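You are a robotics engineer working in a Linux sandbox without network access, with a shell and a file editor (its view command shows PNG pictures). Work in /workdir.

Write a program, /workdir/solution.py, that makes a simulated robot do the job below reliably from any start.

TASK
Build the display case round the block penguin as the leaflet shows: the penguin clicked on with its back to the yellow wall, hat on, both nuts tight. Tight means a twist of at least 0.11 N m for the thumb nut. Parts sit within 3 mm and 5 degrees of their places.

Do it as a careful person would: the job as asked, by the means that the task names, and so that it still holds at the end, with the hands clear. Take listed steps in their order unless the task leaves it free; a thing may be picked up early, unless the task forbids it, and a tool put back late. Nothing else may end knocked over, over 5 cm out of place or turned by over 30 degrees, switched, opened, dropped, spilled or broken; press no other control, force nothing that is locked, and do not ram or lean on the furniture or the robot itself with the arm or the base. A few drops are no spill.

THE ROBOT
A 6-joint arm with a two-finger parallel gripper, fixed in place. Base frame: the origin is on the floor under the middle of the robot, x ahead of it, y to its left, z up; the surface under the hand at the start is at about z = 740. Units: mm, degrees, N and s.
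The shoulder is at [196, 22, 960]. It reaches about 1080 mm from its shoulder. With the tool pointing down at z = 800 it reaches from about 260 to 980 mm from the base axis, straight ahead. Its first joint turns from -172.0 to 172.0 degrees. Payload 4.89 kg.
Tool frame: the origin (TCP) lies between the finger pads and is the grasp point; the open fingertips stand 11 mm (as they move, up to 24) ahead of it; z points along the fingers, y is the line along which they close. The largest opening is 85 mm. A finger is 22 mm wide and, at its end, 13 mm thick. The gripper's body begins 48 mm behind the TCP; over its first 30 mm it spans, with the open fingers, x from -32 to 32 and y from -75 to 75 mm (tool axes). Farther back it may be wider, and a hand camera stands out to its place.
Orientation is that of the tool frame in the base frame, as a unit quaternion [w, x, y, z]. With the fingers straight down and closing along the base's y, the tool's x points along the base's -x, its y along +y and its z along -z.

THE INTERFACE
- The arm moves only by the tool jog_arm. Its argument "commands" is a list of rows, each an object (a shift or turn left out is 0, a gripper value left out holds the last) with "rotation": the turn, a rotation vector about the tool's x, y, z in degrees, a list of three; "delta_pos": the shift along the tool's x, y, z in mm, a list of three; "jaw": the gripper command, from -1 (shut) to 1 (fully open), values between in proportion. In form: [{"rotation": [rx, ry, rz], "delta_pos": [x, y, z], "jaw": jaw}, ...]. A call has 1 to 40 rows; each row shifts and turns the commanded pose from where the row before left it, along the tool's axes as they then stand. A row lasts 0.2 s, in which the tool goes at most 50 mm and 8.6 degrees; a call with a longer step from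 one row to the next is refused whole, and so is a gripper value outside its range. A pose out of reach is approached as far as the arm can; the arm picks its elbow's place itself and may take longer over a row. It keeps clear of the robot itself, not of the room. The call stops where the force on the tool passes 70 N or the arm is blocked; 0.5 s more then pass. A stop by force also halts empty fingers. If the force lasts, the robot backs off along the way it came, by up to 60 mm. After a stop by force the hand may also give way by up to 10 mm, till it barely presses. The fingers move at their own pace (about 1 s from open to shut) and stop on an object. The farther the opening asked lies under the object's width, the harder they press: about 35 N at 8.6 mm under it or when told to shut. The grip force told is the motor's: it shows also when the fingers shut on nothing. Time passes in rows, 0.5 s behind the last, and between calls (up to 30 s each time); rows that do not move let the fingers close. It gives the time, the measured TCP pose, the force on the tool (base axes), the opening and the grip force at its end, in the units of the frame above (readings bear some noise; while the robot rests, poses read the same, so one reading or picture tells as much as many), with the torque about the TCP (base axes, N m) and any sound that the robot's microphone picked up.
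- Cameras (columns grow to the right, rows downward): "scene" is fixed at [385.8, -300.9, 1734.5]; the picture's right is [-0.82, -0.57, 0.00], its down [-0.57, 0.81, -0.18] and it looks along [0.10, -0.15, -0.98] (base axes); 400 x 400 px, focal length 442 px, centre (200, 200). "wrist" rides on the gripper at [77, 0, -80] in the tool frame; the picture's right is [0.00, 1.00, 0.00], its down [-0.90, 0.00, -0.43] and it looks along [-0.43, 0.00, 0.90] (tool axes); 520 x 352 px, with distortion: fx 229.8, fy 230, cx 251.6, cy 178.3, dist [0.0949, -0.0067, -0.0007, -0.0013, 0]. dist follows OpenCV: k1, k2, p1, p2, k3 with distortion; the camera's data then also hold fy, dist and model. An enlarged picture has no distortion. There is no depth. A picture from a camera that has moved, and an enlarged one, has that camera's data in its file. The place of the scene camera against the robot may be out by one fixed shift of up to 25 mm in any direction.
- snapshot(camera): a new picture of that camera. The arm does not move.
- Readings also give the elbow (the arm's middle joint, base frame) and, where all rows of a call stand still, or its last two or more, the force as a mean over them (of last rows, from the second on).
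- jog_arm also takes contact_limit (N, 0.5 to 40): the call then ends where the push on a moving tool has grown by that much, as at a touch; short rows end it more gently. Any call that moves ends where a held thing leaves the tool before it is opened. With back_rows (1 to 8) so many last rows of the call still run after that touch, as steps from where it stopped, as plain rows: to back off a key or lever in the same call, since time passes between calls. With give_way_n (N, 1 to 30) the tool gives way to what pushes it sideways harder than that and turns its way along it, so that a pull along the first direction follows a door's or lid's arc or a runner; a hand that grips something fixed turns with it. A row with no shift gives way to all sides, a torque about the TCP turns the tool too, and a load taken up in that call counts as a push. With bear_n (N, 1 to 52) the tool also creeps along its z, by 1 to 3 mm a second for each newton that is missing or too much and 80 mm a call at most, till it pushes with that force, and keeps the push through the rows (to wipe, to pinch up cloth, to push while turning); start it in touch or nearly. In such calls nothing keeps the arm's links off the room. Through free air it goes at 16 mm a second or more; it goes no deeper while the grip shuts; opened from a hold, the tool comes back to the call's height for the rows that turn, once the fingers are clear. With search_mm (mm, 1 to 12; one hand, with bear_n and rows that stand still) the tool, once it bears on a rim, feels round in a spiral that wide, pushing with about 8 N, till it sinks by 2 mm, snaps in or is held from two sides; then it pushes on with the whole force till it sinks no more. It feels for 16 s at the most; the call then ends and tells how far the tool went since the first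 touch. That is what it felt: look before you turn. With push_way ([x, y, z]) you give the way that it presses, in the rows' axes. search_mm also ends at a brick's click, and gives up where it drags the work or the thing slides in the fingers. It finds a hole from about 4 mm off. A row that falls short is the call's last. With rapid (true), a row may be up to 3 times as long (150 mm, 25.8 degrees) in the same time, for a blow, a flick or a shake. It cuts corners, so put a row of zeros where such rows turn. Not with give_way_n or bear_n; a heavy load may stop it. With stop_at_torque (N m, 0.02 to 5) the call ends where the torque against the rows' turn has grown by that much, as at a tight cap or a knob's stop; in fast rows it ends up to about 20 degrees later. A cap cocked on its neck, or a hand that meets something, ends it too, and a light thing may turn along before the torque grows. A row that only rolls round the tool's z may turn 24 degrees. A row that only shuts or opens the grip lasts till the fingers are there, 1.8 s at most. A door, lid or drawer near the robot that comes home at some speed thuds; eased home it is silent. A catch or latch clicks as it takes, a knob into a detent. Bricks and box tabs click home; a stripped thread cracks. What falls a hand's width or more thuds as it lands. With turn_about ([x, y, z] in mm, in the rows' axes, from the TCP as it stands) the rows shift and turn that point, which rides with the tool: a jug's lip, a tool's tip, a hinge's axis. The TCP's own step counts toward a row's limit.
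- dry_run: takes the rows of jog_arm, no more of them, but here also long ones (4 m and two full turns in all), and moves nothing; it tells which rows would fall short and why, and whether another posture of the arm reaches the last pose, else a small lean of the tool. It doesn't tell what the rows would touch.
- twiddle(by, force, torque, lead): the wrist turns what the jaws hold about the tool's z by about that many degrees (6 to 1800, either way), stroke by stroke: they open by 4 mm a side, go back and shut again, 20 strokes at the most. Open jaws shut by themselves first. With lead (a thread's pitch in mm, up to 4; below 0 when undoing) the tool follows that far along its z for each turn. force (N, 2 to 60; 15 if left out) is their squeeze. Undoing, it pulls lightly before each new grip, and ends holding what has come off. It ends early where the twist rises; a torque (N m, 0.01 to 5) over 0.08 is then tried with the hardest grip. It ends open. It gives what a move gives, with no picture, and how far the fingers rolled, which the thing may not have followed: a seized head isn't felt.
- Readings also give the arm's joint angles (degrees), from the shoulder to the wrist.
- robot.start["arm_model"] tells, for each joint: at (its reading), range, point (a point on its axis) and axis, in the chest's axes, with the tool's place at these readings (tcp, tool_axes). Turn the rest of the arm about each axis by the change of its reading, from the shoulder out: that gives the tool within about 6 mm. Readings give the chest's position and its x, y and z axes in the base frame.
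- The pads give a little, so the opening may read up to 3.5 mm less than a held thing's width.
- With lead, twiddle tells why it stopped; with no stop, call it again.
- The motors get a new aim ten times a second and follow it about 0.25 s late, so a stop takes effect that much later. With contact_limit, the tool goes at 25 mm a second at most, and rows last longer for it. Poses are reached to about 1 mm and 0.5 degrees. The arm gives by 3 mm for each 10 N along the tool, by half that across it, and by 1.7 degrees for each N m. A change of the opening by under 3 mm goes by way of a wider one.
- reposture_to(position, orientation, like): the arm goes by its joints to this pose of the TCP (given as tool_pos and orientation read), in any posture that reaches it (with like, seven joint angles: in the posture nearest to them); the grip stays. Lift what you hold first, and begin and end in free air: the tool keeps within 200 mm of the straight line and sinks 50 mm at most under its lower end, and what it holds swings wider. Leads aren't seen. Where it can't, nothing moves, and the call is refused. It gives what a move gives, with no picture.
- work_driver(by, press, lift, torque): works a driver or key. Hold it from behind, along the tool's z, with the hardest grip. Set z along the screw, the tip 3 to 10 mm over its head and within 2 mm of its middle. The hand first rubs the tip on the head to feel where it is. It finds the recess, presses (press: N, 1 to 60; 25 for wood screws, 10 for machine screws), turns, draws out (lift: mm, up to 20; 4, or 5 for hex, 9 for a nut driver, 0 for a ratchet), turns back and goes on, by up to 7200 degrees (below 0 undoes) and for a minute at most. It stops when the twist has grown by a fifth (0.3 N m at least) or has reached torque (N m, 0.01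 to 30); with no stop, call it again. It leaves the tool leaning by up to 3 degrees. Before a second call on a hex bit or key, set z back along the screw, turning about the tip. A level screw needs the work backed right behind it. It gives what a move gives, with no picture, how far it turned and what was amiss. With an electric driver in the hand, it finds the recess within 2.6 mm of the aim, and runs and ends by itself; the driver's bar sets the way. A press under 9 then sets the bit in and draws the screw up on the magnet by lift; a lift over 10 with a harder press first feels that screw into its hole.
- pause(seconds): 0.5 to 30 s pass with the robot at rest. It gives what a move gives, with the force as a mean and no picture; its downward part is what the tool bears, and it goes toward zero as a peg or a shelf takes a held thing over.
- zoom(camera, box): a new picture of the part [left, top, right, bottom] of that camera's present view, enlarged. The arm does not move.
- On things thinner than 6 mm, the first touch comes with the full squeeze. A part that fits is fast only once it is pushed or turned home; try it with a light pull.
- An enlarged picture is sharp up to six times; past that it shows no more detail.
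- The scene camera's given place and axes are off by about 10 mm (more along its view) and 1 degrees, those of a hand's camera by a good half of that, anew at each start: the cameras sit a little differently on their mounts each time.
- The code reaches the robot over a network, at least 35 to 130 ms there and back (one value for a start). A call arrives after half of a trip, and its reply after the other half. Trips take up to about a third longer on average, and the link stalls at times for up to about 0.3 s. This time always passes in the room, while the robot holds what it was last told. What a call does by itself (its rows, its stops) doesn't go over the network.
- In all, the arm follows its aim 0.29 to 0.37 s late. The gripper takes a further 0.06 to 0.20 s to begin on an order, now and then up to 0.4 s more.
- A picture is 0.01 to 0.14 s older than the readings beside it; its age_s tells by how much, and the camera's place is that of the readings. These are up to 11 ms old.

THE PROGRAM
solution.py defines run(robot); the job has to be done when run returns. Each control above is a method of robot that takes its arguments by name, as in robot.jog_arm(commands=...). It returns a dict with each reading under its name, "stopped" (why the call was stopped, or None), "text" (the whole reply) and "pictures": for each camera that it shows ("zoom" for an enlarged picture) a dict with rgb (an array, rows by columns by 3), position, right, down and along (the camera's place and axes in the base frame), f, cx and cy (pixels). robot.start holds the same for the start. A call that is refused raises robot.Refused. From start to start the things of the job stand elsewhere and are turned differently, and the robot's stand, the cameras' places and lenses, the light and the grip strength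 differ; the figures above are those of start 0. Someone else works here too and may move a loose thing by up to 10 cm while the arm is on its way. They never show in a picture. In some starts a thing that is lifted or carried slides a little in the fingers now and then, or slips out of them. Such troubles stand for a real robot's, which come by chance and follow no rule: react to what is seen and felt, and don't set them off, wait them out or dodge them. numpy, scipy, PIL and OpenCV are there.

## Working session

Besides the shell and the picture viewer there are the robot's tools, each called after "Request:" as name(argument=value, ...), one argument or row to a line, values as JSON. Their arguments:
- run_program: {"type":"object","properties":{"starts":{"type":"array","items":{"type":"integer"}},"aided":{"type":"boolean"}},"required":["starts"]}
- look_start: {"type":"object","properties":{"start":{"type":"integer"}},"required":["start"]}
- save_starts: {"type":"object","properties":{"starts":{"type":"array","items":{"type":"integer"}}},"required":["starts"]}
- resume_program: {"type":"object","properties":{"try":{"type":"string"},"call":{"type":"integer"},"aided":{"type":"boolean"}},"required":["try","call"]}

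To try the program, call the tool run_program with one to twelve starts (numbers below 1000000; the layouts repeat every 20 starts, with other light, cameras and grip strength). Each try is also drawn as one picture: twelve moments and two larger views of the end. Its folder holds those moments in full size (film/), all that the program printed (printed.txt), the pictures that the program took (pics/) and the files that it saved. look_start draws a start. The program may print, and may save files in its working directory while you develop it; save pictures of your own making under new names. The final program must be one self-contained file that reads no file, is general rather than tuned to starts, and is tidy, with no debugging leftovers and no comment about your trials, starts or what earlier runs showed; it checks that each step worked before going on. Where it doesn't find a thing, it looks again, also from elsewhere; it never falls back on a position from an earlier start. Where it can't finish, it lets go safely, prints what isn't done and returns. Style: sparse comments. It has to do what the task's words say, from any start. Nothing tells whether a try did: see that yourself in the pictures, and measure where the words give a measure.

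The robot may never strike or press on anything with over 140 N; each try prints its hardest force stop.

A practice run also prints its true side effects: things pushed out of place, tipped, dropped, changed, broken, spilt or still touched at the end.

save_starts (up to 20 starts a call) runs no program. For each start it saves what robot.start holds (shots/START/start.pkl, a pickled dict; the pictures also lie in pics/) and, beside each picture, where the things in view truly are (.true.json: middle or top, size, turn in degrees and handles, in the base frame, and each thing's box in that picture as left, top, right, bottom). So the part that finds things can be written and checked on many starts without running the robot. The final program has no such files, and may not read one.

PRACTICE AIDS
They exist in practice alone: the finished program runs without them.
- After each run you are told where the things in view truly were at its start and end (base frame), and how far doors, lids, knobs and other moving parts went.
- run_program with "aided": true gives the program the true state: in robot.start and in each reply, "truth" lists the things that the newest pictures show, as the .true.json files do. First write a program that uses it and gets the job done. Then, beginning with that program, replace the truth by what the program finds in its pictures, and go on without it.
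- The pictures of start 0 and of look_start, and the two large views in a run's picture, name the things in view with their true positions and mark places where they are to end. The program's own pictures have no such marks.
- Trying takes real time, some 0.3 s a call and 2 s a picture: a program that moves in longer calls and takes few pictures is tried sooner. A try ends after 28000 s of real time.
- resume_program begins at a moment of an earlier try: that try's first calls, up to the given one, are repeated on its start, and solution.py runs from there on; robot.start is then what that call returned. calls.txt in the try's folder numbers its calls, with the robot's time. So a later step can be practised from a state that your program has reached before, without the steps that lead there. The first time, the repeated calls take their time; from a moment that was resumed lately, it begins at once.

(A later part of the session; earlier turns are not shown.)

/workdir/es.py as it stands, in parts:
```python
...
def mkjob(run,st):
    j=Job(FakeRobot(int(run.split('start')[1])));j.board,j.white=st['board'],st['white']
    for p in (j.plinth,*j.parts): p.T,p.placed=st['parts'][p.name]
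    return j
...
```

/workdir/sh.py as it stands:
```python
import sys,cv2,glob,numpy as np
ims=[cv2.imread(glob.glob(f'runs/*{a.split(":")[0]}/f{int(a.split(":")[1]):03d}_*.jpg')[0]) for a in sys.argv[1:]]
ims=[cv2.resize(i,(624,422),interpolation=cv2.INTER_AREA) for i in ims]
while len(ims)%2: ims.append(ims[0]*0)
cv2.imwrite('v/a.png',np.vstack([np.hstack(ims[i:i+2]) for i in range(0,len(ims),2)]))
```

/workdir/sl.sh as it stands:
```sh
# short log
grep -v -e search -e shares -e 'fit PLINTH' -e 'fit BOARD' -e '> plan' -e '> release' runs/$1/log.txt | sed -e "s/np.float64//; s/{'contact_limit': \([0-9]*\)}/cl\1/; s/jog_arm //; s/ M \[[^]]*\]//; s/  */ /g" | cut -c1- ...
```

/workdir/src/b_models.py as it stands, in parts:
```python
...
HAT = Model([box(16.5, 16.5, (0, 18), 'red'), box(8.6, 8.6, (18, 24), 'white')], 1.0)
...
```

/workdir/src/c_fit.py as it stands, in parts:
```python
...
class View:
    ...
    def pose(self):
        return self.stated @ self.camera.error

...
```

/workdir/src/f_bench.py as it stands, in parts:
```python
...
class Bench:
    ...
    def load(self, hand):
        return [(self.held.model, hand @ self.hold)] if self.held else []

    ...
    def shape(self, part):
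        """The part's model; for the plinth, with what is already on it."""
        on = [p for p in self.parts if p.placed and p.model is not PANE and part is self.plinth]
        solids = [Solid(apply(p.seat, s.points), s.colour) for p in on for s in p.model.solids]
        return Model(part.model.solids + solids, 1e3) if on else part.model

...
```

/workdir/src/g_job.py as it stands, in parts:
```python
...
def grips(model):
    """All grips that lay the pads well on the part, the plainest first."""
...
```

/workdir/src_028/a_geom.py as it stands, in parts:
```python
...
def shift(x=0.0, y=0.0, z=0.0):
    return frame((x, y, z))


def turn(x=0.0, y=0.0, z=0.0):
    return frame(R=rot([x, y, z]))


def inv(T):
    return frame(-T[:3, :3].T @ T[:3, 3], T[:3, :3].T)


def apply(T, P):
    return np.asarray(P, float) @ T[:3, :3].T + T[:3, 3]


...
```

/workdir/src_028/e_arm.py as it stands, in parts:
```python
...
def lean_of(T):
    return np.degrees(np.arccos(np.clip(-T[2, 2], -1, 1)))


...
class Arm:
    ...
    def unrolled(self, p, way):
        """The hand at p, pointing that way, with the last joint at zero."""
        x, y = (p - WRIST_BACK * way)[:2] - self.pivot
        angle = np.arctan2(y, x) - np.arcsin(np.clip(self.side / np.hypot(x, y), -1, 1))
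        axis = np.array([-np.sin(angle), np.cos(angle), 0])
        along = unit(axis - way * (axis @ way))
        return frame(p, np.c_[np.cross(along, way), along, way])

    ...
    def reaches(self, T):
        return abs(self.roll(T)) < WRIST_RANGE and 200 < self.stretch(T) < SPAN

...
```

Request:
run_program(
  starts=[12,17,19,3,4,16],
  aided=true,
)

```text
start 12: the program ran to its end; ended at 831 s after 281 calls; force stops 0; side effects: none; picture: runs/034_start12/film.png
truly, at the start (base frame, mm): case plinth middle [557.0, -423.0, 815.0], turned 43.0 degrees; corner post middle [391.0, -546.0, 798.0], turned -135.0 degrees; corner post middle [342.0, -595.0, 798.0], turned -135.0 degrees; acrylic pane middle [659.0, -262.0, 797.0], turned -135.0 degrees; acrylic pane middle [698.0, -300.0, 797.0], turned -135.0 degrees; acrylic pane middle [737.0, -339.0, 797.0], turned -135.0 degrees; case lid middle [643.0, -568.0, 761.0], turned 64.0 degrees; block penguin middle [294.0, -536.0, 782.0], turned -143.0 degrees; red bobble hat middle [722.0, -203.0, 760.0], turned 8.0 degrees; thumb nut middle [711.0, -423.0, 755.0], turned -78.0 degrees; thumb nut middle [778.0, -243.0, 755.0], turned -164.0 degrees; folded yellow t-shirt middle [223.0, -795.0, 771.0], turned -134.0 degrees; folded yellow t-shirt middle [233.0, -799.0, 750.0], turned -136.0 degrees
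truly, at the end (base frame, mm): case plinth middle [557.0, -423.0, 815.0], turned 43.0 degrees; corner post middle [391.0, -546.0, 798.0], turned -135.0 degrees; corner post middle [342.0, -595.0, 798.0], turned -135.0 degrees; acrylic pane middle [659.0, -262.0, 797.0], turned -135.0 degrees; acrylic pane middle [698.0, -300.0, 797.0], turned -135.0 degrees; acrylic pane middle [737.0, -339.0, 797.0], turned -135.0 degrees; case lid middle [643.0, -568.0, 761.0], turned 64.0 degrees; block penguin middle [560.0, -426.0, 811.0], turned 43.0 degrees; red bobble hat middle [557.0, -423.0, 851.0], turned 43.0 degrees; thumb nut middle [711.0, -423.0, 755.0], turned -78.0 degrees; thumb nut middle [778.0, -243.0, 755.0], turned -164.0 degrees; case work board middle [596.0, -480.0, 754.0], turned -135.0 degrees; case leaflet middle [770.0, -743.0, 873.0], turned -142.0 degrees
penguin: stopped in row 8: the held thing left the tool; the commanded pose is now the measured one
penguin: the penguin is not seen where it was
hat: TEST DROP
Not done: []
cpu 336 wall 1052 pics 79

start 17: the program ran to its end; ended at 807 s after 282 calls; force stops 0; side effects: none; picture: runs/034_start17/film.png
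truly, at the start (base frame, mm): case plinth middle [531.0, -340.0, 815.0], turned -113.0 degrees; corner post middle [325.0, -408.0, 798.0], turned -133.0 degrees; corner post middle [277.0, -459.0, 798.0], turned -133.0 degrees; acrylic pane middle [585.0, -117.0, 797.0], turned -133.0 degrees; acrylic pane middle [625.0, -154.0, 797.0], turned -133.0 degrees; acrylic pane middle [665.0, -192.0, 797.0], turned -133.0 degrees; case lid middle [473.0, -518.0, 761.0], turned 156.0 degrees; block penguin middle [607.0, -433.0, 786.0], turned 46.0 degrees; red bobble hat middle [489.0, -141.0, 758.0], turned 23.0 degrees; thumb nut middle [376.0, -366.0, 755.0], turned -44.0 degrees; thumb nut middle [605.0, -45.0, 755.0], turned -129.0 degrees; case work board middle [528.0, -337.0, 754.0], turned -133.0 degrees
truly, at the end (base frame, mm): case plinth middle [531.0, -340.0, 815.0], turned -113.0 degrees; corner post middle [325.0, -408.0, 798.0], turned -133.0 degrees; corner post middle [277.0, -459.0, 798.0], turned -133.0 degrees; acrylic pane middle [585.0, -117.0, 797.0], turned -133.0 degrees; acrylic pane middle [625.0, -154.0, 797.0], turned -133.0 degrees; acrylic pane middle [665.0, -192.0, 797.0], turned -133.0 degrees; case lid middle [473.0, -518.0, 761.0], turned 156.0 degrees; block penguin middle [527.0, -338.0, 811.0], turned -113.0 degrees; red bobble hat middle [531.0, -340.0, 851.0], turned -23.0 degrees; thumb nut middle [376.0, -366.0, 755.0], turned -44.0 degrees; thumb nut middle [605.0, -45.0, 755.0], turned -129.0 degrees; case work board middle [528.0, -337.0, 754.0], turned -133.0 degrees; case leaflet middle [734.0, -560.0, 873.0], turned -137.0 degrees
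hat: TEST DROP
hat: the hat is not seen where it was
Not done: []
cpu 327 wall 1075 pics 75

start 19: the program ran to its end; ended at 1605 s after 714 calls; force stops 0; side effects: none; picture: runs/034_start19/film.png
truly, at the start (base frame, mm): case plinth middle [397.0, -443.0, 815.0], turned 47.0 degrees; corner post middle [194.0, -504.0, 798.0], turned -136.0 degrees; corner post middle [143.0, -552.0, 798.0], turned -136.0 degrees; acrylic pane middle [469.0, -228.0, 797.0], turned -136.0 degrees; acrylic pane middle [507.0, -267.0, 797.0], turned -136.0 degrees; acrylic pane middle [545.0, -307.0, 797.0], turned -136.0 degrees; case lid middle [366.0, -624.0, 761.0], turned -123.0 degrees; block penguin middle [191.0, -603.0, 786.0], turned 115.0 degrees; red bobble hat middle [569.0, -453.0, 760.0], turned -82.0 degrees; thumb nut middle [244.0, -572.0, 755.0], turned -41.0 degrees; thumb nut middle [231.0, -521.0, 755.0], turned -65.0 degrees; case work board middle [400.0, -444.0, 754.0], turned -136.0 degrees; case leaflet middle [679.0, -594.0, 873.0], turned -133.0 degrees
truly, at the end (base frame, mm): case plinth middle [397.0, -443.0, 815.0], turned 47.0 degrees; corner post middle [194.0, -504.0, 798.0], turned -136.0 degrees; corner post middle [143.0, -552.0, 798.0], turned -136.0 degrees; acrylic pane middle [470.0, -229.0, 797.0], turned -136.0 degrees; acrylic pane middle [508.0, -268.0, 797.0], turned -136.0 degrees; acrylic pane middle [546.0, -308.0, 797.0], turned -136.0 degrees; case lid middle [366.0, -624.0, 761.0], turned -123.0 degrees; block penguin middle [400.0, -446.0, 811.0], turned 47.0 degrees; red bobble hat middle [597.0, -396.0, 760.0], turned 44.0 degrees; thumb nut middle [244.0, -572.0, 755.0], turned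 -41.0 degrees; thumb nut middle [231.0, -522.0, 755.0], turned -65.0 degrees; case leaflet middle [679.0, -594.0, 873.0], turned -133.0 degrees; case work board middle [400.0, -445.0, 754.0], turned -136.0 degrees; crumpled yellow t-shirt middle [966.0, -434.0, 767.0]
hat: TEST DROP
hat: the hat is not seen where it was
hat: the hat is not seen where it was
STUCK the hat could not be fitted
Not done: ['hat']
cpu 497 wall 2245 pics 203

start 3: the program ran to its end; ended at 317 s after 135 calls; force stops 0; side effects: none; picture: runs/034_start3/film.png
truly, at the start (base frame, mm): case plinth middle [637.0, -474.0, 815.0], turned 93.0 degrees; corner post middle [365.0, -496.0, 798.0], turned -135.0 degrees; corner post middle [315.0, -546.0, 798.0], turned -135.0 degrees; acrylic pane middle [636.0, -216.0, 797.0], turned -135.0 degrees; acrylic pane middle [675.0, -256.0, 797.0], turned -135.0 degrees; acrylic pane middle [714.0, -295.0, 797.0], turned -135.0 degrees; case lid middle [427.0, -658.0, 761.0], turned 147.0 degrees; block penguin middle [540.0, -577.0, 786.0], turned 126.0 degrees; red bobble hat middle [452.0, -448.0, 760.0], turned -132.0 degrees; thumb nut middle [500.0, -302.0, 755.0], turned -59.0 degrees; thumb nut middle [424.0, -396.0, 755.0], turned 48.0 degrees; case work board middle [570.0, -434.0, 754.0], turned -135.0 degrees
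truly, at the end (base frame, mm): case plinth middle [637.0, -473.0, 815.0], turned 93.0 degrees; corner post middle [315.0, -546.0, 798.0], turned -135.0 degrees; acrylic pane middle [636.0, -216.0, 797.0], turned -135.0 degrees; acrylic pane middle [675.0, -256.0, 797.0], turned -135.0 degrees; acrylic pane middle [714.0, -295.0, 797.0], turned -135.0 degrees; case lid middle [427.0, -658.0, 761.0], turned 147.0 degrees; block penguin middle [641.0, -473.0, 811.0], turned 93.0 degrees; red bobble hat middle [637.0, -473.0, 851.0], turned -178.0 degrees; thumb nut middle [500.0, -302.0, 755.0], turned -59.0 degrees; thumb nut middle [424.0, -396.0, 755.0], turned 48.0 degrees; case work board middle [570.0, -434.0, 754.0], turned -135.0 degrees; case leaflet middle [781.0, -632.0, 873.0], turned -138.0 degrees
hat: TEST DROP
Not done: []
cpu 94 wall 401 pics 39

start 4: the program ran to its end; ended at 837 s after 304 calls; force stops 0; side effects: none; picture: runs/034_start4/film.png
truly, at the start (base frame, mm): case plinth middle [477.0, -371.0, 815.0], turned -69.0 degrees; corner post middle [284.0, -515.0, 798.0], turned -135.0 degrees; corner post middle [235.0, -564.0, 798.0], turned -135.0 degrees; acrylic pane middle [555.0, -234.0, 797.0], turned -135.0 degrees; acrylic pane middle [594.0, -273.0, 797.0], turned -135.0 degrees; acrylic pane middle [633.0, -312.0, 797.0], turned -135.0 degrees; case lid middle [454.0, -619.0, 761.0], turned 32.0 degrees; block penguin middle [352.0, -490.0, 786.0], turned -67.0 degrees; red bobble hat middle [709.0, -317.0, 760.0], turned -135.0 degrees; thumb nut middle [594.0, -474.0, 755.0], turned -137.0 degrees; thumb nut middle [710.0, -438.0, 755.0], turned -4.0 degrees; black two-by-four brick middle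 [839.0, 98.0, 746.0], turned -135.0 degrees; black two-by-four brick middle [883.0, 7.0, 746.0], turned -133.0 degrees; black two-by-four brick middle [876.0, 63.0, 746.0], turned 43.0 degrees
truly, at the end (base frame, mm): case plinth middle [477.0, -371.0, 815.0], turned -69.0 degrees; corner post middle [284.0, -515.0, 798.0], turned -135.0 degrees; corner post middle [235.0, -564.0, 798.0], turned -135.0 degrees; acrylic pane middle [555.0, -234.0, 797.0], turned -135.0 degrees; acrylic pane middle [594.0, -273.0, 797.0], turned -135.0 degrees; case lid middle [454.0, -619.0, 761.0], turned 32.0 degrees; block penguin middle [474.0, -373.0, 811.0], turned -69.0 degrees; red bobble hat middle [477.0, -371.0, 851.0], turned 111.0 degrees; thumb nut middle [594.0, -474.0, 755.0], turned -137.0 degrees; thumb nut middle [710.0, -438.0, 755.0], turned -4.0 degrees; case work board middle [490.0, -452.0, 754.0], turned -135.0 degrees; case leaflet middle [657.0, -687.0, 873.0], turned -138.0 degrees
penguin: the penguin is not seen where it was
hat: TEST DROP
hat: the hand met something beside the hat
hat: the fingers missed the hat
Not done: []
cpu 277 wall 1000 pics 84

start 16: the program ran to its end; ended at 725 s after 271 calls; force stops 0; side effects: none; picture: runs/034_start16/film.png
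truly, at the start (base frame, mm): case plinth middle [556.0, -363.0, 815.0], turned 128.0 degrees; corner post middle [306.0, -395.0, 798.0], turned -137.0 degrees; corner post middle [255.0, -442.0, 798.0], turned -137.0 degrees; acrylic pane middle [587.0, -124.0, 797.0], turned -137.0 degrees; acrylic pane middle [624.0, -164.0, 797.0], turned -137.0 degrees; acrylic pane middle [661.0, -205.0, 797.0], turned -137.0 degrees; case lid middle [367.0, -507.0, 761.0], turned 118.0 degrees; block penguin middle [340.0, -362.0, 786.0], turned -54.0 degrees; red bobble hat middle [355.0, -255.0, 757.0], turned -126.0 degrees; thumb nut middle [421.0, -290.0, 755.0], turned -62.0 degrees; thumb nut middle [480.0, -248.0, 755.0], turned -170.0 degrees; case work board middle [513.0, -339.0, 754.0], turned -137.0 degrees; case leaflet middle [631.0, -627.0, 873.0], turned -135.0 degrees; folded yellow t-shirt middle [152.0, -654.0, 771.0], turned -134.0 degrees; folded yellow t-shirt middle [162.0, -658.0, 750.0], turned -136.0 degrees
truly, at the end (base frame, mm): case plinth middle [556.0, -363.0, 815.0], turned 128.0 degrees; corner post middle [306.0, -395.0, 798.0], turned -137.0 degrees; corner post middle [255.0, -442.0, 798.0], turned -137.0 degrees; acrylic pane middle [587.0, -124.0, 797.0], turned -137.0 degrees; acrylic pane middle [624.0, -164.0, 797.0], turned -137.0 degrees; acrylic pane middle [661.0, -205.0, 797.0], turned -137.0 degrees; case lid middle [367.0, -507.0, 761.0], turned 118.0 degrees; block penguin middle [559.0, -360.0, 811.0], turned 128.0 degrees; red bobble hat middle [556.0, -363.0, 851.0], turned 39.0 degrees; thumb nut middle [421.0, -290.0, 755.0], turned -62.0 degrees; thumb nut middle [480.0, -248.0, 755.0], turned -170.0 degrees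; case work board middle [513.0, -339.0, 754.0], turned -137.0 degrees; case leaflet middle [631.0, -627.0, 873.0], turned -135.0 degrees
hat: TEST DROP
hat: stopped in row 32: the arm was blocked (forearm on something outside); the commanded pose is now the measured one
hat: stopped in row 8: the held thing left the tool; the commanded pose is now the measured one
hat: the hat is not seen where it was
hat: the hat cannot be grasped
Not done: []
cpu 263 wall 907 pics 76
```

```bash
cd /workdir && sh sl.sh 034_start16 200 | grep -B12 -A4 "blocked" | cut -c1-200 | head -30; echo; sh sl.sh 034_start19 150 | sed -n '/TEST DROP/,$p' | grep -e '> pick' -e '> set_down' -e '> lay' -e FAILED -e 'grasp' -e '> loose' -e '> insert' -e 'fit HAT' | head -70
```

```text
[ 98 255s] > look_round hat
[ 98 255s] > find_leaflet
[110 280s] > survey
[110 280s] plinth [ 555. -363. 746.] 128 0 ERR [-1.2 0.1 -1. ] low -1.7 yaw 0 tilt 0
[110 280s] hat [ 533. -559. 762.] 38 0 ERR [-0.3 -0.1 -2. ] low -2.0 yaw 1 tilt 180
[110 280s] lid [ 366. -508. 744.] 29 0 ERR [-0.9 -0.6 -3.6] low -4.1 yaw 1 tilt 0
[110 280s] left nut [ 420. -290. 747.] 3 0 ERR [-1.2 -0. -1.2] low -1.2 yaw 5 tilt 0
[110 280s] right nut [ 479. -248. 747.] 9 0 ERR [-0.9 -0.3 -1.3] low -1.4 yaw -1 tilt 0
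[110 280s] grasp merit -2.9 open 51 at [ -0. -12. -7.] lean 135
[110 280s] < plan cpu 4.3
[110 280s] > pick hat
[112 290s] {} -> None [510.3, -529.6, 946.6] F [0.43, 0.14, 0.65] w 51.0 0.1 
[113 298s] cl8 -> stopped in row 32: the arm was blocked (forearm on something outside); the commanded pose is now the measured one [505.8, -531.8, 819.0] F [0.5, 0.3, 0.1] w 51.0 0.1 {'the forearm le
[113 298s] < FAILED pick stopped in row 32: the arm was blocked (forearm on something outside); the commanded pose is now the measured one
[113 298s] > recover hat
[114 301s] cl10 -> None [489.2, -509.4, 846.2] F [-0.1, 0.0, -0.5] w 51.0 0.1 {'hardest press of base, trunk or arm so far': '72 N', 'stops so far': 1}
[114 301s] > examine hat
[115 303s] {} -> None [489.7, -510.8, 946.4] F [0.2, -0.1, 0.6] w 51.0 0.0 {'hardest press of base, trunk or arm so far': '72 N', 'stops so far': 1}

[ 83 220s] < FAILED insert TEST DROP
[111 284s] > loose_grip hat
[111 284s] > pick hat
[115 308s] f039 fit HAT v [34] 0.72 n113 d [ 0.4 0.5 -0. 0. 0. 0.4] at [ 573.4 -514.8 762.4] yaw -42.4 tilt 0.0 ERR [-0.6 -0.8 -2.6] low -0.6 yaw 1 ti
[121 317s] f040 fit HAT v [35] 0.78 n83 d [ 0.4 -0.4 -0. 0. 0. 0.5] at [ 574.1 -514.1 762.6] yaw -42.8 tilt 0.2 ERR [ 0.1 1. -2.4] low -0.4 yaw 2 tilt
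[122 320s] > lay_down hat
[143 374s] grasp merit 7.3 open 51 at [ 0. 10. -5.] lean 146
[143 374s] > pick hat
[147 398s] f050 fit HAT v [41] 0.00 n0 d [-0. -0. 0. -0. 0. -0.] at [ 594.9 -395.2 770.2] yaw 134.6 tilt 0.0 ERR [64.9 10.8 -1.8] low -1.8 yaw -0 tilt
[147 398s] < FAILED pick the hat is not seen where it was
[154 409s] grasp merit 4.1 open 51 at [ 0. 16. 3.] lean 113
[154 409s] > pick hat
[158 454s] f057 fit HAT v [44] 0.25 n39 d [ 0.8 -0.4 -2.6 -0. -0.3 0. ] at [ 528.6 -407.7 771.2] yaw 137.2 tilt 81.9 ERR [6.7 7. 9.5] low 4.1 yaw 2 ti
[158 454s] < FAILED pick the hat is not seen where it was
[165 469s] grasp merit 7.5 open 51 at [ 0. 10. -5.] lean 146
[165 469s] > pick hat
[169 498s] f063 fit HAT v [47] 0.67 n80 d [ 0.2 -0.1 0. 0. -0. -0. ] at [ 530.2 -406.1 770.2] yaw 45.5 tilt 0.0 ERR [ 0.2 -0.1 -1.8] low -1.8 yaw 0 ti
[172 504s] f064 fit HAT v [48] 0.85 n63 d [ 0.3 -0.3 -0.2 0. 0.1 -0.1] at [ 529.9 -406.4 770.3] yaw 45.9 tilt 0.1 ERR [-0.1 0.6 -1.7] low -1.7 yaw -0 
[173 506s] > set_down hat
[187 538s] grasp merit 12.9 open 51 at [ 0. 0. 27.] lean 0
[187 538s] > pick hat
[191 554s] f068 fit HAT v [52] 0.42 n99 d [-0.3 -0.1 0. 0. 0. 0.4] at [ 610.5 -378.5 752.9] yaw 119.6 tilt 7.5 ERR [ 0.1 -0.3 4.8] low 2.1 yaw 1 tilt 
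[194 559s] f069 fit HAT v [53] 0.47 n90 d [-0.4 0. -0. -0. 0. 0.4] at [ 610.5 -378.6 753.2] yaw 120.0 tilt 7.6 ERR [ 0.1 -0.3 5.1] low 2.3 yaw -0 tilt
[195 562s] > insert hat
[247 662s] > set_down hat
[261 695s] grasp merit 12.9 open 51 at [ 0. 0. 27.] lean 0
[261 695s] > pick hat
[265 710s] f105 fit HAT v [73] 0.49 n115 d [ 0. -0.1 0. 0. 0. 0.3] at [ 596.2 -395.3 751.3] yaw 44.4 tilt 4.9 ERR [-0.2 -0.3 3.3] low 1.5 yaw 0 tilt 1
[268 716s] f106 fit HAT v [74] 0.47 n85 d [ 1.5 0.2 0. -0. 0. 0. ] at [ 597.3 -394.5 751.5] yaw 44.6 tilt 4.8 ERR [-0.1 0.5 3.4] low 1.6 yaw -0 tilt 1
[269 718s] > insert hat
[321 814s] > set_down hat
[335 847s] grasp merit 12.9 open 51 at [ 0. 0. 27.] lean 0
[335 847s] > pick hat
[339 862s] f142 fit HAT v [94] 0.45 n107 d [-0.4 -0. -0. -0. 0. 0.3] at [ 588.5 -392.1 753.1] yaw 44.1 tilt 5.9 ERR [-0.3 0.2 5.1] low 2.8 yaw 0 tilt 
[342 867s] f143 fit HAT v [95] 0.45 n83 d [ 1.1 -0.2 0. -0. -0. -0.1] at [ 588.8 -391.8 753.3] yaw 44.0 tilt 6.1 ERR [ 0.1 -0.5 5.2] low 2.9 yaw 0 til
[343 870s] > insert hat
[401 972s] > set_down hat
[415 1005s] grasp merit 12.9 open 51 at [ 0. 0. 27.] lean 0
[415 1005s] > pick hat
[419 1020s] f185 fit HAT v [118] 0.50 n117 d [-0.5 0.2 -0. 0. 0. -0.1] at [ 594.7 -397.2 753.2] yaw -46.6 tilt 5.9 ERR [-1.1 0. 5.1] low 2.9 yaw -1 ti
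[422 1026s] f186 fit HAT v [119] 0.53 n100 d [ 0.4 0. 0. 0. -0. -0.2] at [ 594.6 -397.4 753.1] yaw -47.0 tilt 5.6 ERR [-0.2 0.8 5.1] low 2.9 yaw -0 ti
[423 1028s] > insert hat
[481 1126s] > set_down hat
[495 1159s] grasp merit 12.9 open 51 at [ 0. 0. 27.] lean 0
[495 1159s] > pick hat
[499 1175s] f228 fit HAT v [142] 0.52 n122 d [-0.1 0.3 0. 0. 0. -0.1] at [ 593.7 -394.7 752.8] yaw -46.5 tilt 6.0 ERR [-0.1 0.7 4.8] low 2.5 yaw -0 ti
[502 1180s] f229 fit HAT v [143] 0.52 n97 d [ 1.1 -0.2 0. 0. 0. -0.1] at [ 594. -394.9 752.6] yaw -46.7 tilt 6.1 ERR [-0.8 0.4 4.5] low 2.2 yaw -1 til
[503 1183s] > insert hat
[553 1272s] > set_down hat
[567 1305s] grasp merit 12.9 open 51 at [ 0. 0. 27.] lean 0
[567 1305s] > pick hat
[571 1321s] f263 fit HAT v [162] 0.54 n127 d [-0. 0.3 0. -0. -0. 0. ] at [ 594.2 -395.3 752.8] yaw -46.4 tilt 6.1 ERR [-0.5 0. 4.7] low 2.4 yaw -0 til
[574 1326s] f264 fit HAT v [163] 0.51 n95 d [ 0.3 -0.2 -0. 0. 0. -0.2] at [ 593.7 -395.6 752.9] yaw -46.6 tilt 6.0 ERR [-0.1 0.7 4.8] low 2.5 yaw -1 t
[575 1328s] > insert hat
[633 1429s] > set_down hat
[647 1462s] grasp merit 12.9 open 51 at [ 0. 0. 27.] lean 0
[647 1462s] > pick hat
[651 1478s] f306 fit HAT v [186] 0.53 n124 d [-0.4 0.4 0. 0. 0. -0.1] at [ 593.7 -394.7 752.8] yaw -46.6 tilt 6.2 ERR [-1. 0.6 4.7] low 2.4 yaw -1 til
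[654 1483s] f307 fit HAT v [187] 0.52 n97 d [ 0.3 -0.1 -0. 0. -0. -0.3] at [ 593.6 -394.8 753. ] yaw -46.7 tilt 6.4 ERR [-0.1 0.5 4.9] low 2.4 yaw -1 
[655 1486s] > insert hat
[705 1573s] > set_down hat
```

```bash
cd /workdir && grep "blocked" runs/034_start16/log.txt | cut -c150-600; ls runs/034_start16 | grep -v -e '\.pkl' -e '\.jpg'; grep -n "^11[23]" runs/034_start16/calls.txt | cut -c1-300; ls runs/034_start16/film; python3 - <<'E'
import pickle
st=pickle.load(open('shots/16/start.pkl','rb'));print(st['arm_model'])
E
python3 sh.py 034_start19:67 034_start19:68 034_start19:49
```

```text
easured one [505.8, -531.8, 819.0] F [0.5, 0.3, 0.1] M [-0.05, -0.02, -0.01] w 51.0 0.1 {'the forearm leant on something, up to 74 N': '', 'hardest press of base, trunk or arm so far': '72 N', 'stops so far': 1}

calls.txt
film
film.png
log.txt
pics
printed.txt
solution.py
112:112 290.0 s jog_arm
113:113 297.8 s jog_arm
00_0s.png
01_34s.png
02_61s.png
03_104s.png
04_142s.png
05_182s.png
06_229s.png
07_303s.png
08_398s.png
09_476s.png
10_617s.png
11_725s.png
{'at': [-66.82, -4.74, 0.0, 114.32, 109.58, 90.0, -66.82], 'range': [[-170.0, 170.0], [-95.0, 112.0], [0.0, 0.0], [2.0, 164.0], [-66.0, 273.0], [-170.0, 170.0], [-175.0, 175.0]], 'point': [[60.0, 0.0, 0.0], [186.9, 54.3, 0.0], [186.9, 54.3, 0.0], [52.6, 35.0, 423.5], [198.0, -304.5, 292.2], [314.7, -254.5, 292.2], [354.1, -346.4, 192.2]], 'axis': [[0.0, 0.0, 1.0], [0.9193, 0.3936, 0.0], [0.0, 0.0, 0.0], [0.9193, 0.3936, 0.0], [-0.9193, -0.3936, 0.0], [-0.3936, 0.9193, 0.0], [0.0, 0.0, -1.0]], 'slides': [False, False, False, False, False, False, False], 'tcp': [354.1, -346.4, 50.1], 'tool_axes': [[-1.0, 0.0, 0.0], [0.0, 1.0, 0.0], [0.0, 0.0, -1.0]]}
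```

View /workdir/v/a.png

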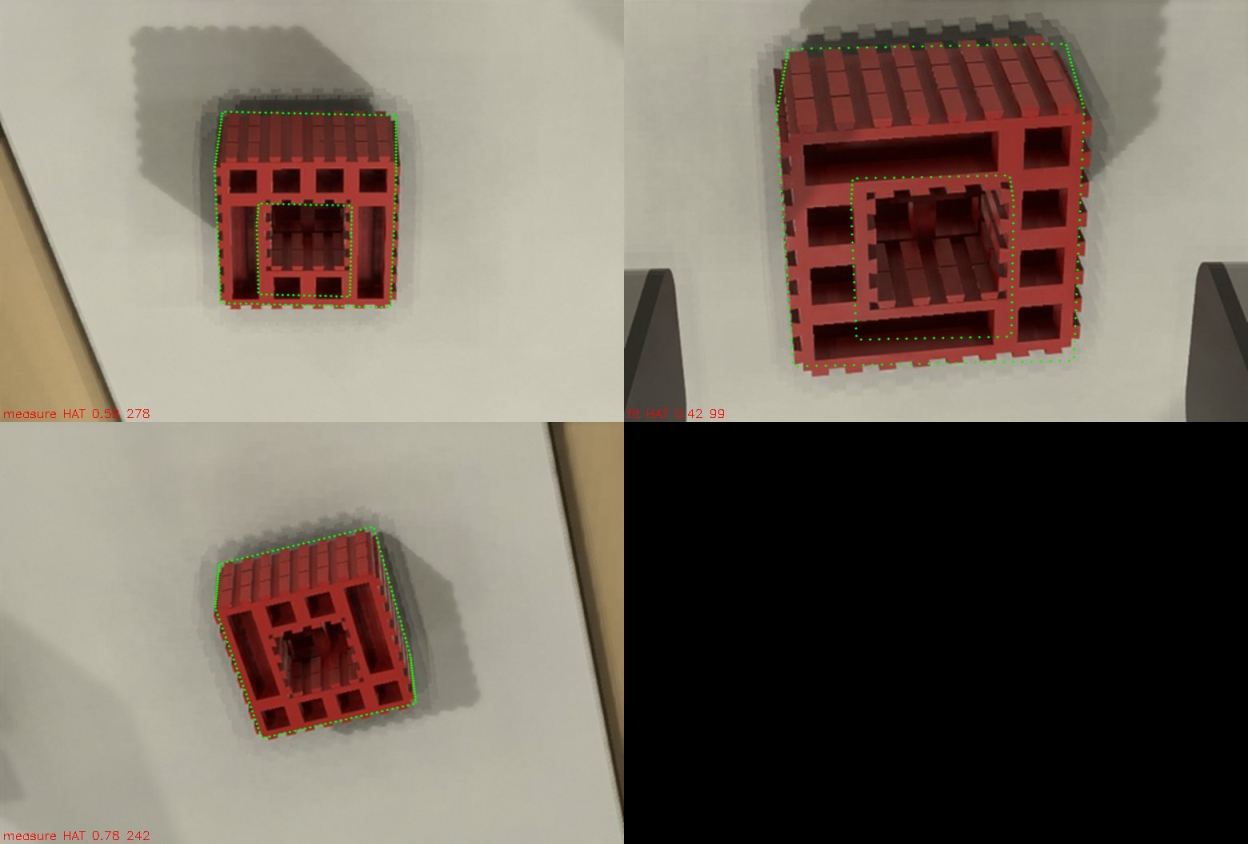

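View /workdir/runs/034_start16/film.png

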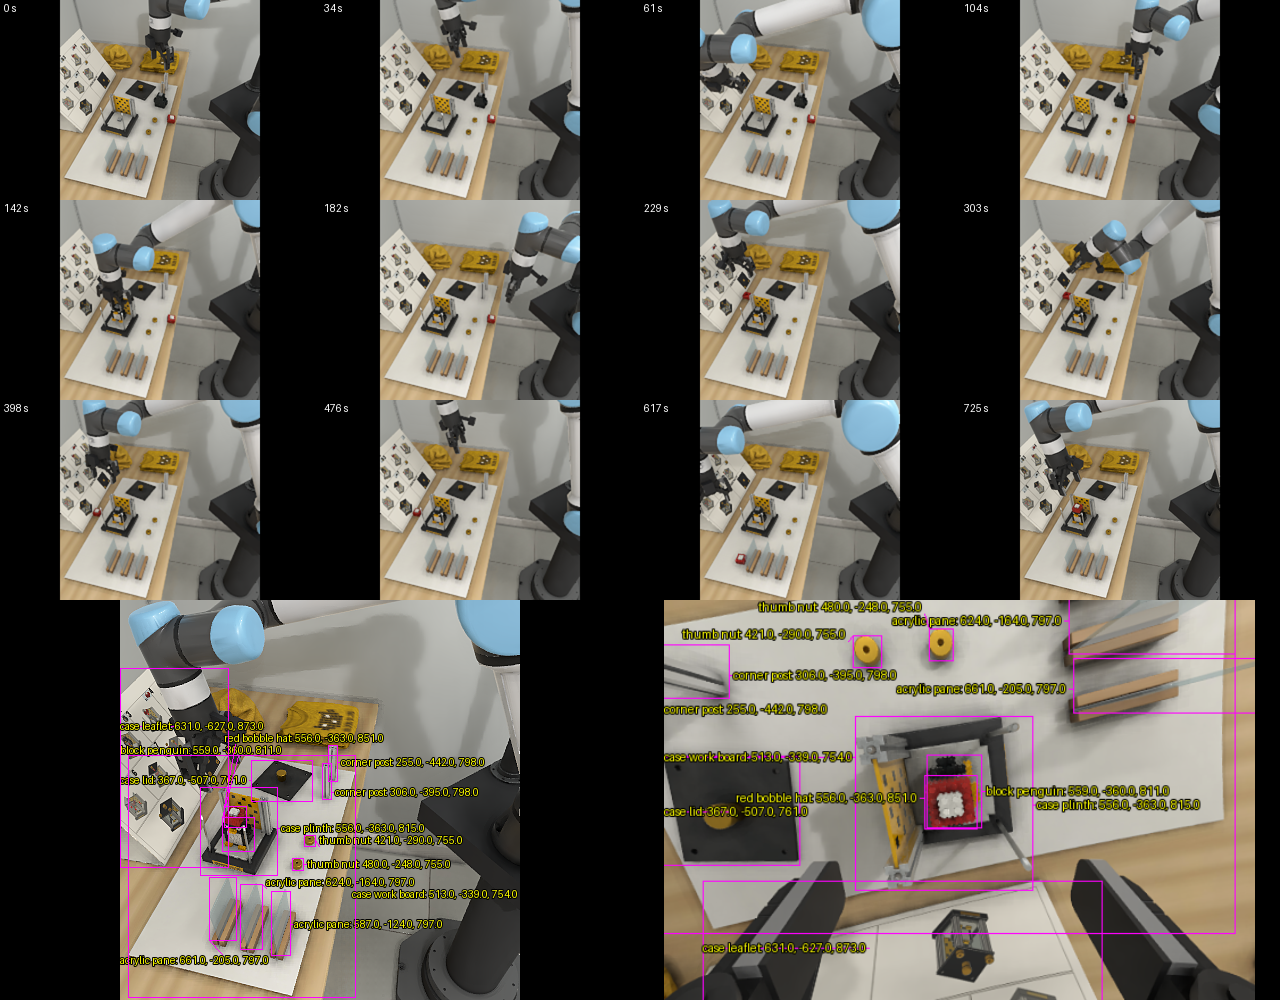

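```bash
cd /workdir && export OMP_NUM_THREADS=1 && sh sl.sh 034_start16 200 | grep -B14 "> look_round" | grep "measure HAT" | tail -3 | cut -c1-170; cat > e41.py <<'E'
from e30 import *
run='034_start16'
fs=sorted(glob.glob(f'runs/{run}/s[0-9]*.pkl'))
for f in fs:
    st=pickle.load(open(f,'rb'));T=st['parts']['hat'][0]
    if T is not None and np.linalg.norm(T[:2,3]-[533,-559])<4: break
j=mkjob(run,st);p=j.parts[1]
for g in grips(HAT):
    H=p.T@g.pose
    if abs(lean_of(g.pose)-135)<.5 and np.linalg.norm(g.pose[:3,3]-[0,-12,-7])<1.5 and j.arm.reaches(H):
        H[:3,3]=[505.8,-531.8,819.0];U=j.arm.unrolled(H[:3,3],H[:3,2]);W=apply(U,[100,0,-242]);x,y=apply(U,[0,0,-242])[:2]-j.arm.pivot
        a=np.arctan2(y,x)-np.arcsin(j.arm.side/np.hypot(x,y));F=shift(*W)@turn(z=np.degrees(a))
        print(W,H[:3,2],[apply(inv(F),q).round() for q in ([306,-395,848],[255,-442,848],[367,-507,775])])
        out=np.sqrt(((W[:2]-j.arm.pivot)**2).sum()-j.arm.side**2);d=np.hypot(out,W[2]-960);print(out,d,'forearm slope',np.degrees(np.arccos((392**2+d*d-425**2)/(2*392*d))+np.arctan2(960-W[2],out)))
E
python3 e41.py; grep -n "WRIST" src/*.py
```

```text
[223 623s] f076 measure HAT v [61, 62] 0.59 n279 d [-0.4 -0.4 0.7 -2.5 -2.4 -2.1] at [ 696.2 -238.4 746.6] yaw 45.5 tilt 0.0 ERR [-0.8 -0.4 -1.4] low -1.4 yaw -1 tilt 0
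[223 623s] f077 measure HAT v [61, 62] 0.62 n195 d [ -4.5 -3.5 2.3 -17.9 23.1 4.3] at [ 697.6 -237.6 764.6] yaw -44.0 tilt 5.5 ERR [-0.4 -0.2 -7.3] low -8.3 yaw -0 tilt 0
[223 623s] f078 measure HAT v [61, 62] 0.61 n191 d [ -3.9 -1. 2.8 -18.5 17.9 -5.6] at [ 697.2 -237.9 763.8] yaw -134.3 tilt 0.6 ERR [ 0.1 0.2 -8.2] low -8.3 yaw -0 tilt 0
[ 369.69 -332.31  920.19] [ 0.43 -0.56 -0.71] [array([ 29., -85., -72.]), array([  49., -151.,  -72.]), array([ 156.,  -79., -145.])]
434.01637365978274 435.8385636321446 forearm slope 66.75058413815181
src/b_models.py:96:WRIST = Model([box((-48, 160), 55, (-300, -190))], 1e3)
src/e_arm.py:6:WRIST_BACK, WRIST_RANGE, SPAN = 242.0, 168.0, 797.0
src/e_arm.py:58:        x, y = (p - WRIST_BACK * way)[:2] - self.pivot
src/e_arm.py:69:        wrist = apply(self.unrolled(T[:3, 3], T[:3, 2]), [100, 0, -WRIST_BACK])
src/e_arm.py:74:        return abs(self.roll(T)) < WRIST_RANGE and 200 < self.stretch(T) < SPAN
src/f_bench.py:98:                and clear(WRIST.corners, self.arm.unrolled(T[:3, 3], T[:3, 2])))
src/g_job.py:112:            room = clearance(WRIST, self.arm.unrolled(hand[:3, 3], hand[:3, 2]), others, room + 10) - 10
```

```bash
cd /workdir && cat > solution.py <<'E'
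def run(robot):
    print({k: v for k, v in robot.start.items() if k not in ('pictures', 'truth', 'arm_model', 'text')})
    robot.snapshot(camera='scene')
E
```

```text
(no output)
```

Request:
resume_program(
  try="034_start16",
  call=113,
)

```text
start 16: the program ran to its end; ended at 297 s after 1 calls; force stops 0; side effects: none; picture: runs/035_start16/film.png
truly, at the start (base frame, mm): case plinth middle [556.0, -363.0, 815.0], turned 128.0 degrees; corner post middle [306.0, -395.0, 798.0], turned -137.0 degrees; corner post middle [255.0, -442.0, 798.0], turned -137.0 degrees; acrylic pane middle [587.0, -124.0, 797.0], turned -137.0 degrees; acrylic pane middle [624.0, -164.0, 797.0], turned -137.0 degrees; acrylic pane middle [661.0, -205.0, 797.0], turned -137.0 degrees; case lid middle [367.0, -507.0, 761.0], turned 118.0 degrees; block penguin middle [340.0, -362.0, 786.0], turned -54.0 degrees; red bobble hat middle [355.0, -255.0, 757.0], turned -126.0 degrees; thumb nut middle [421.0, -290.0, 755.0], turned -62.0 degrees; thumb nut middle [480.0, -248.0, 755.0], turned -170.0 degrees; case work board middle [513.0, -339.0, 754.0], turned -137.0 degrees; case leaflet middle [631.0, -627.0, 873.0], turned -135.0 degrees; folded yellow t-shirt middle [152.0, -654.0, 771.0], turned -134.0 degrees; folded yellow t-shirt middle [162.0, -658.0, 750.0], turned -136.0 degrees
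truly, at the end (base frame, mm): case plinth middle [556.0, -363.0, 815.0], turned 128.0 degrees; acrylic pane middle [587.0, -124.0, 797.0], turned -137.0 degrees; acrylic pane middle [624.0, -164.0, 797.0], turned -137.0 degrees; acrylic pane middle [661.0, -205.0, 797.0], turned -137.0 degrees; case lid middle [367.0, -507.0, 761.0], turned 118.0 degrees; block penguin middle [559.0, -361.0, 812.0], turned 128.0 degrees; red bobble hat middle [524.0, -569.0, 756.0], turned -168.0 degrees; thumb nut middle [421.0, -290.0, 755.0], turned -62.0 degrees; thumb nut middle [480.0, -248.0, 755.0], turned -170.0 degrees; case leaflet middle [631.0, -627.0, 873.0], turned -135.0 degrees; case work board middle [513.0, -339.0, 754.0], turned -137.0 degrees; crumpled yellow t-shirt middle [354.0, -832.0, 773.0]; folded yellow t-shirt middle [152.0, -654.0, 771.0], turned -134.0 degrees
{'stopped': 'stopped in row 32: the arm was blocked (forearm on something outside); the commanded pose is now the measured one', 't': 296.6, 'tool_pos': [505.0, -531.9, 818.0], 'orientation': [0.35, 0.403, 0.828, -0.172], 'force': [-0.2, 0.4, 0.0], 'torque': [0.02, -0.02, 0.0], 'grip_width': 51.3, 'grip_force': 0.0, 'joint angles': [-64.3, 41.6, 0.0, 115.9, 202.7, 81.3, -8.8], 'elbow': [187.1, -251.1, 1280.0], "joints allow a turn about the tool's z of": [180.0, -160.0], 'the forearm leant on something, up to 76 N': '', 'chest position': [-0.0, 0.1, 960.0], 'chest axes': [[1.0, 0.0, 0.0], [0.0, 1.0, 0.0], [0.0, 0.0, 1.0]], 'hardest press of base, trunk or arm so far': '74 N', 'stops so far': 1, 'stopped in row 32': 'the arm was blocked (forearm on something outside); the commanded pose is now the measured one'}
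```

```bash
cd /workdir && ls runs/035_start16/film runs/035_start16/pics; python3 - <<'E'
import cv2,glob,numpy as np
a=cv2.imread(sorted(glob.glob('runs/035_start16/film/*'))[-1]);b=cv2.imread(sorted(glob.glob('runs/035_start16/pics/*scene*.png'))[-1])
cv2.imwrite('v/a.png',np.hstack([cv2.resize(x,None,fx=700/x.shape[0],fy=700/x.shape[0],interpolation=cv2.INTER_CUBIC) for x in (a,b)]))
E
```

```text
runs/035_start16/film:
00_0s.png
01_18s.png
02_40s.png
03_60s.png
04_95s.png
05_121s.png
06_141s.png
07_167s.png
08_193s.png
09_228s.png
10_265s.png
11_297s.png

runs/035_start16/pics:
141_scene.json
141_scene.png
```

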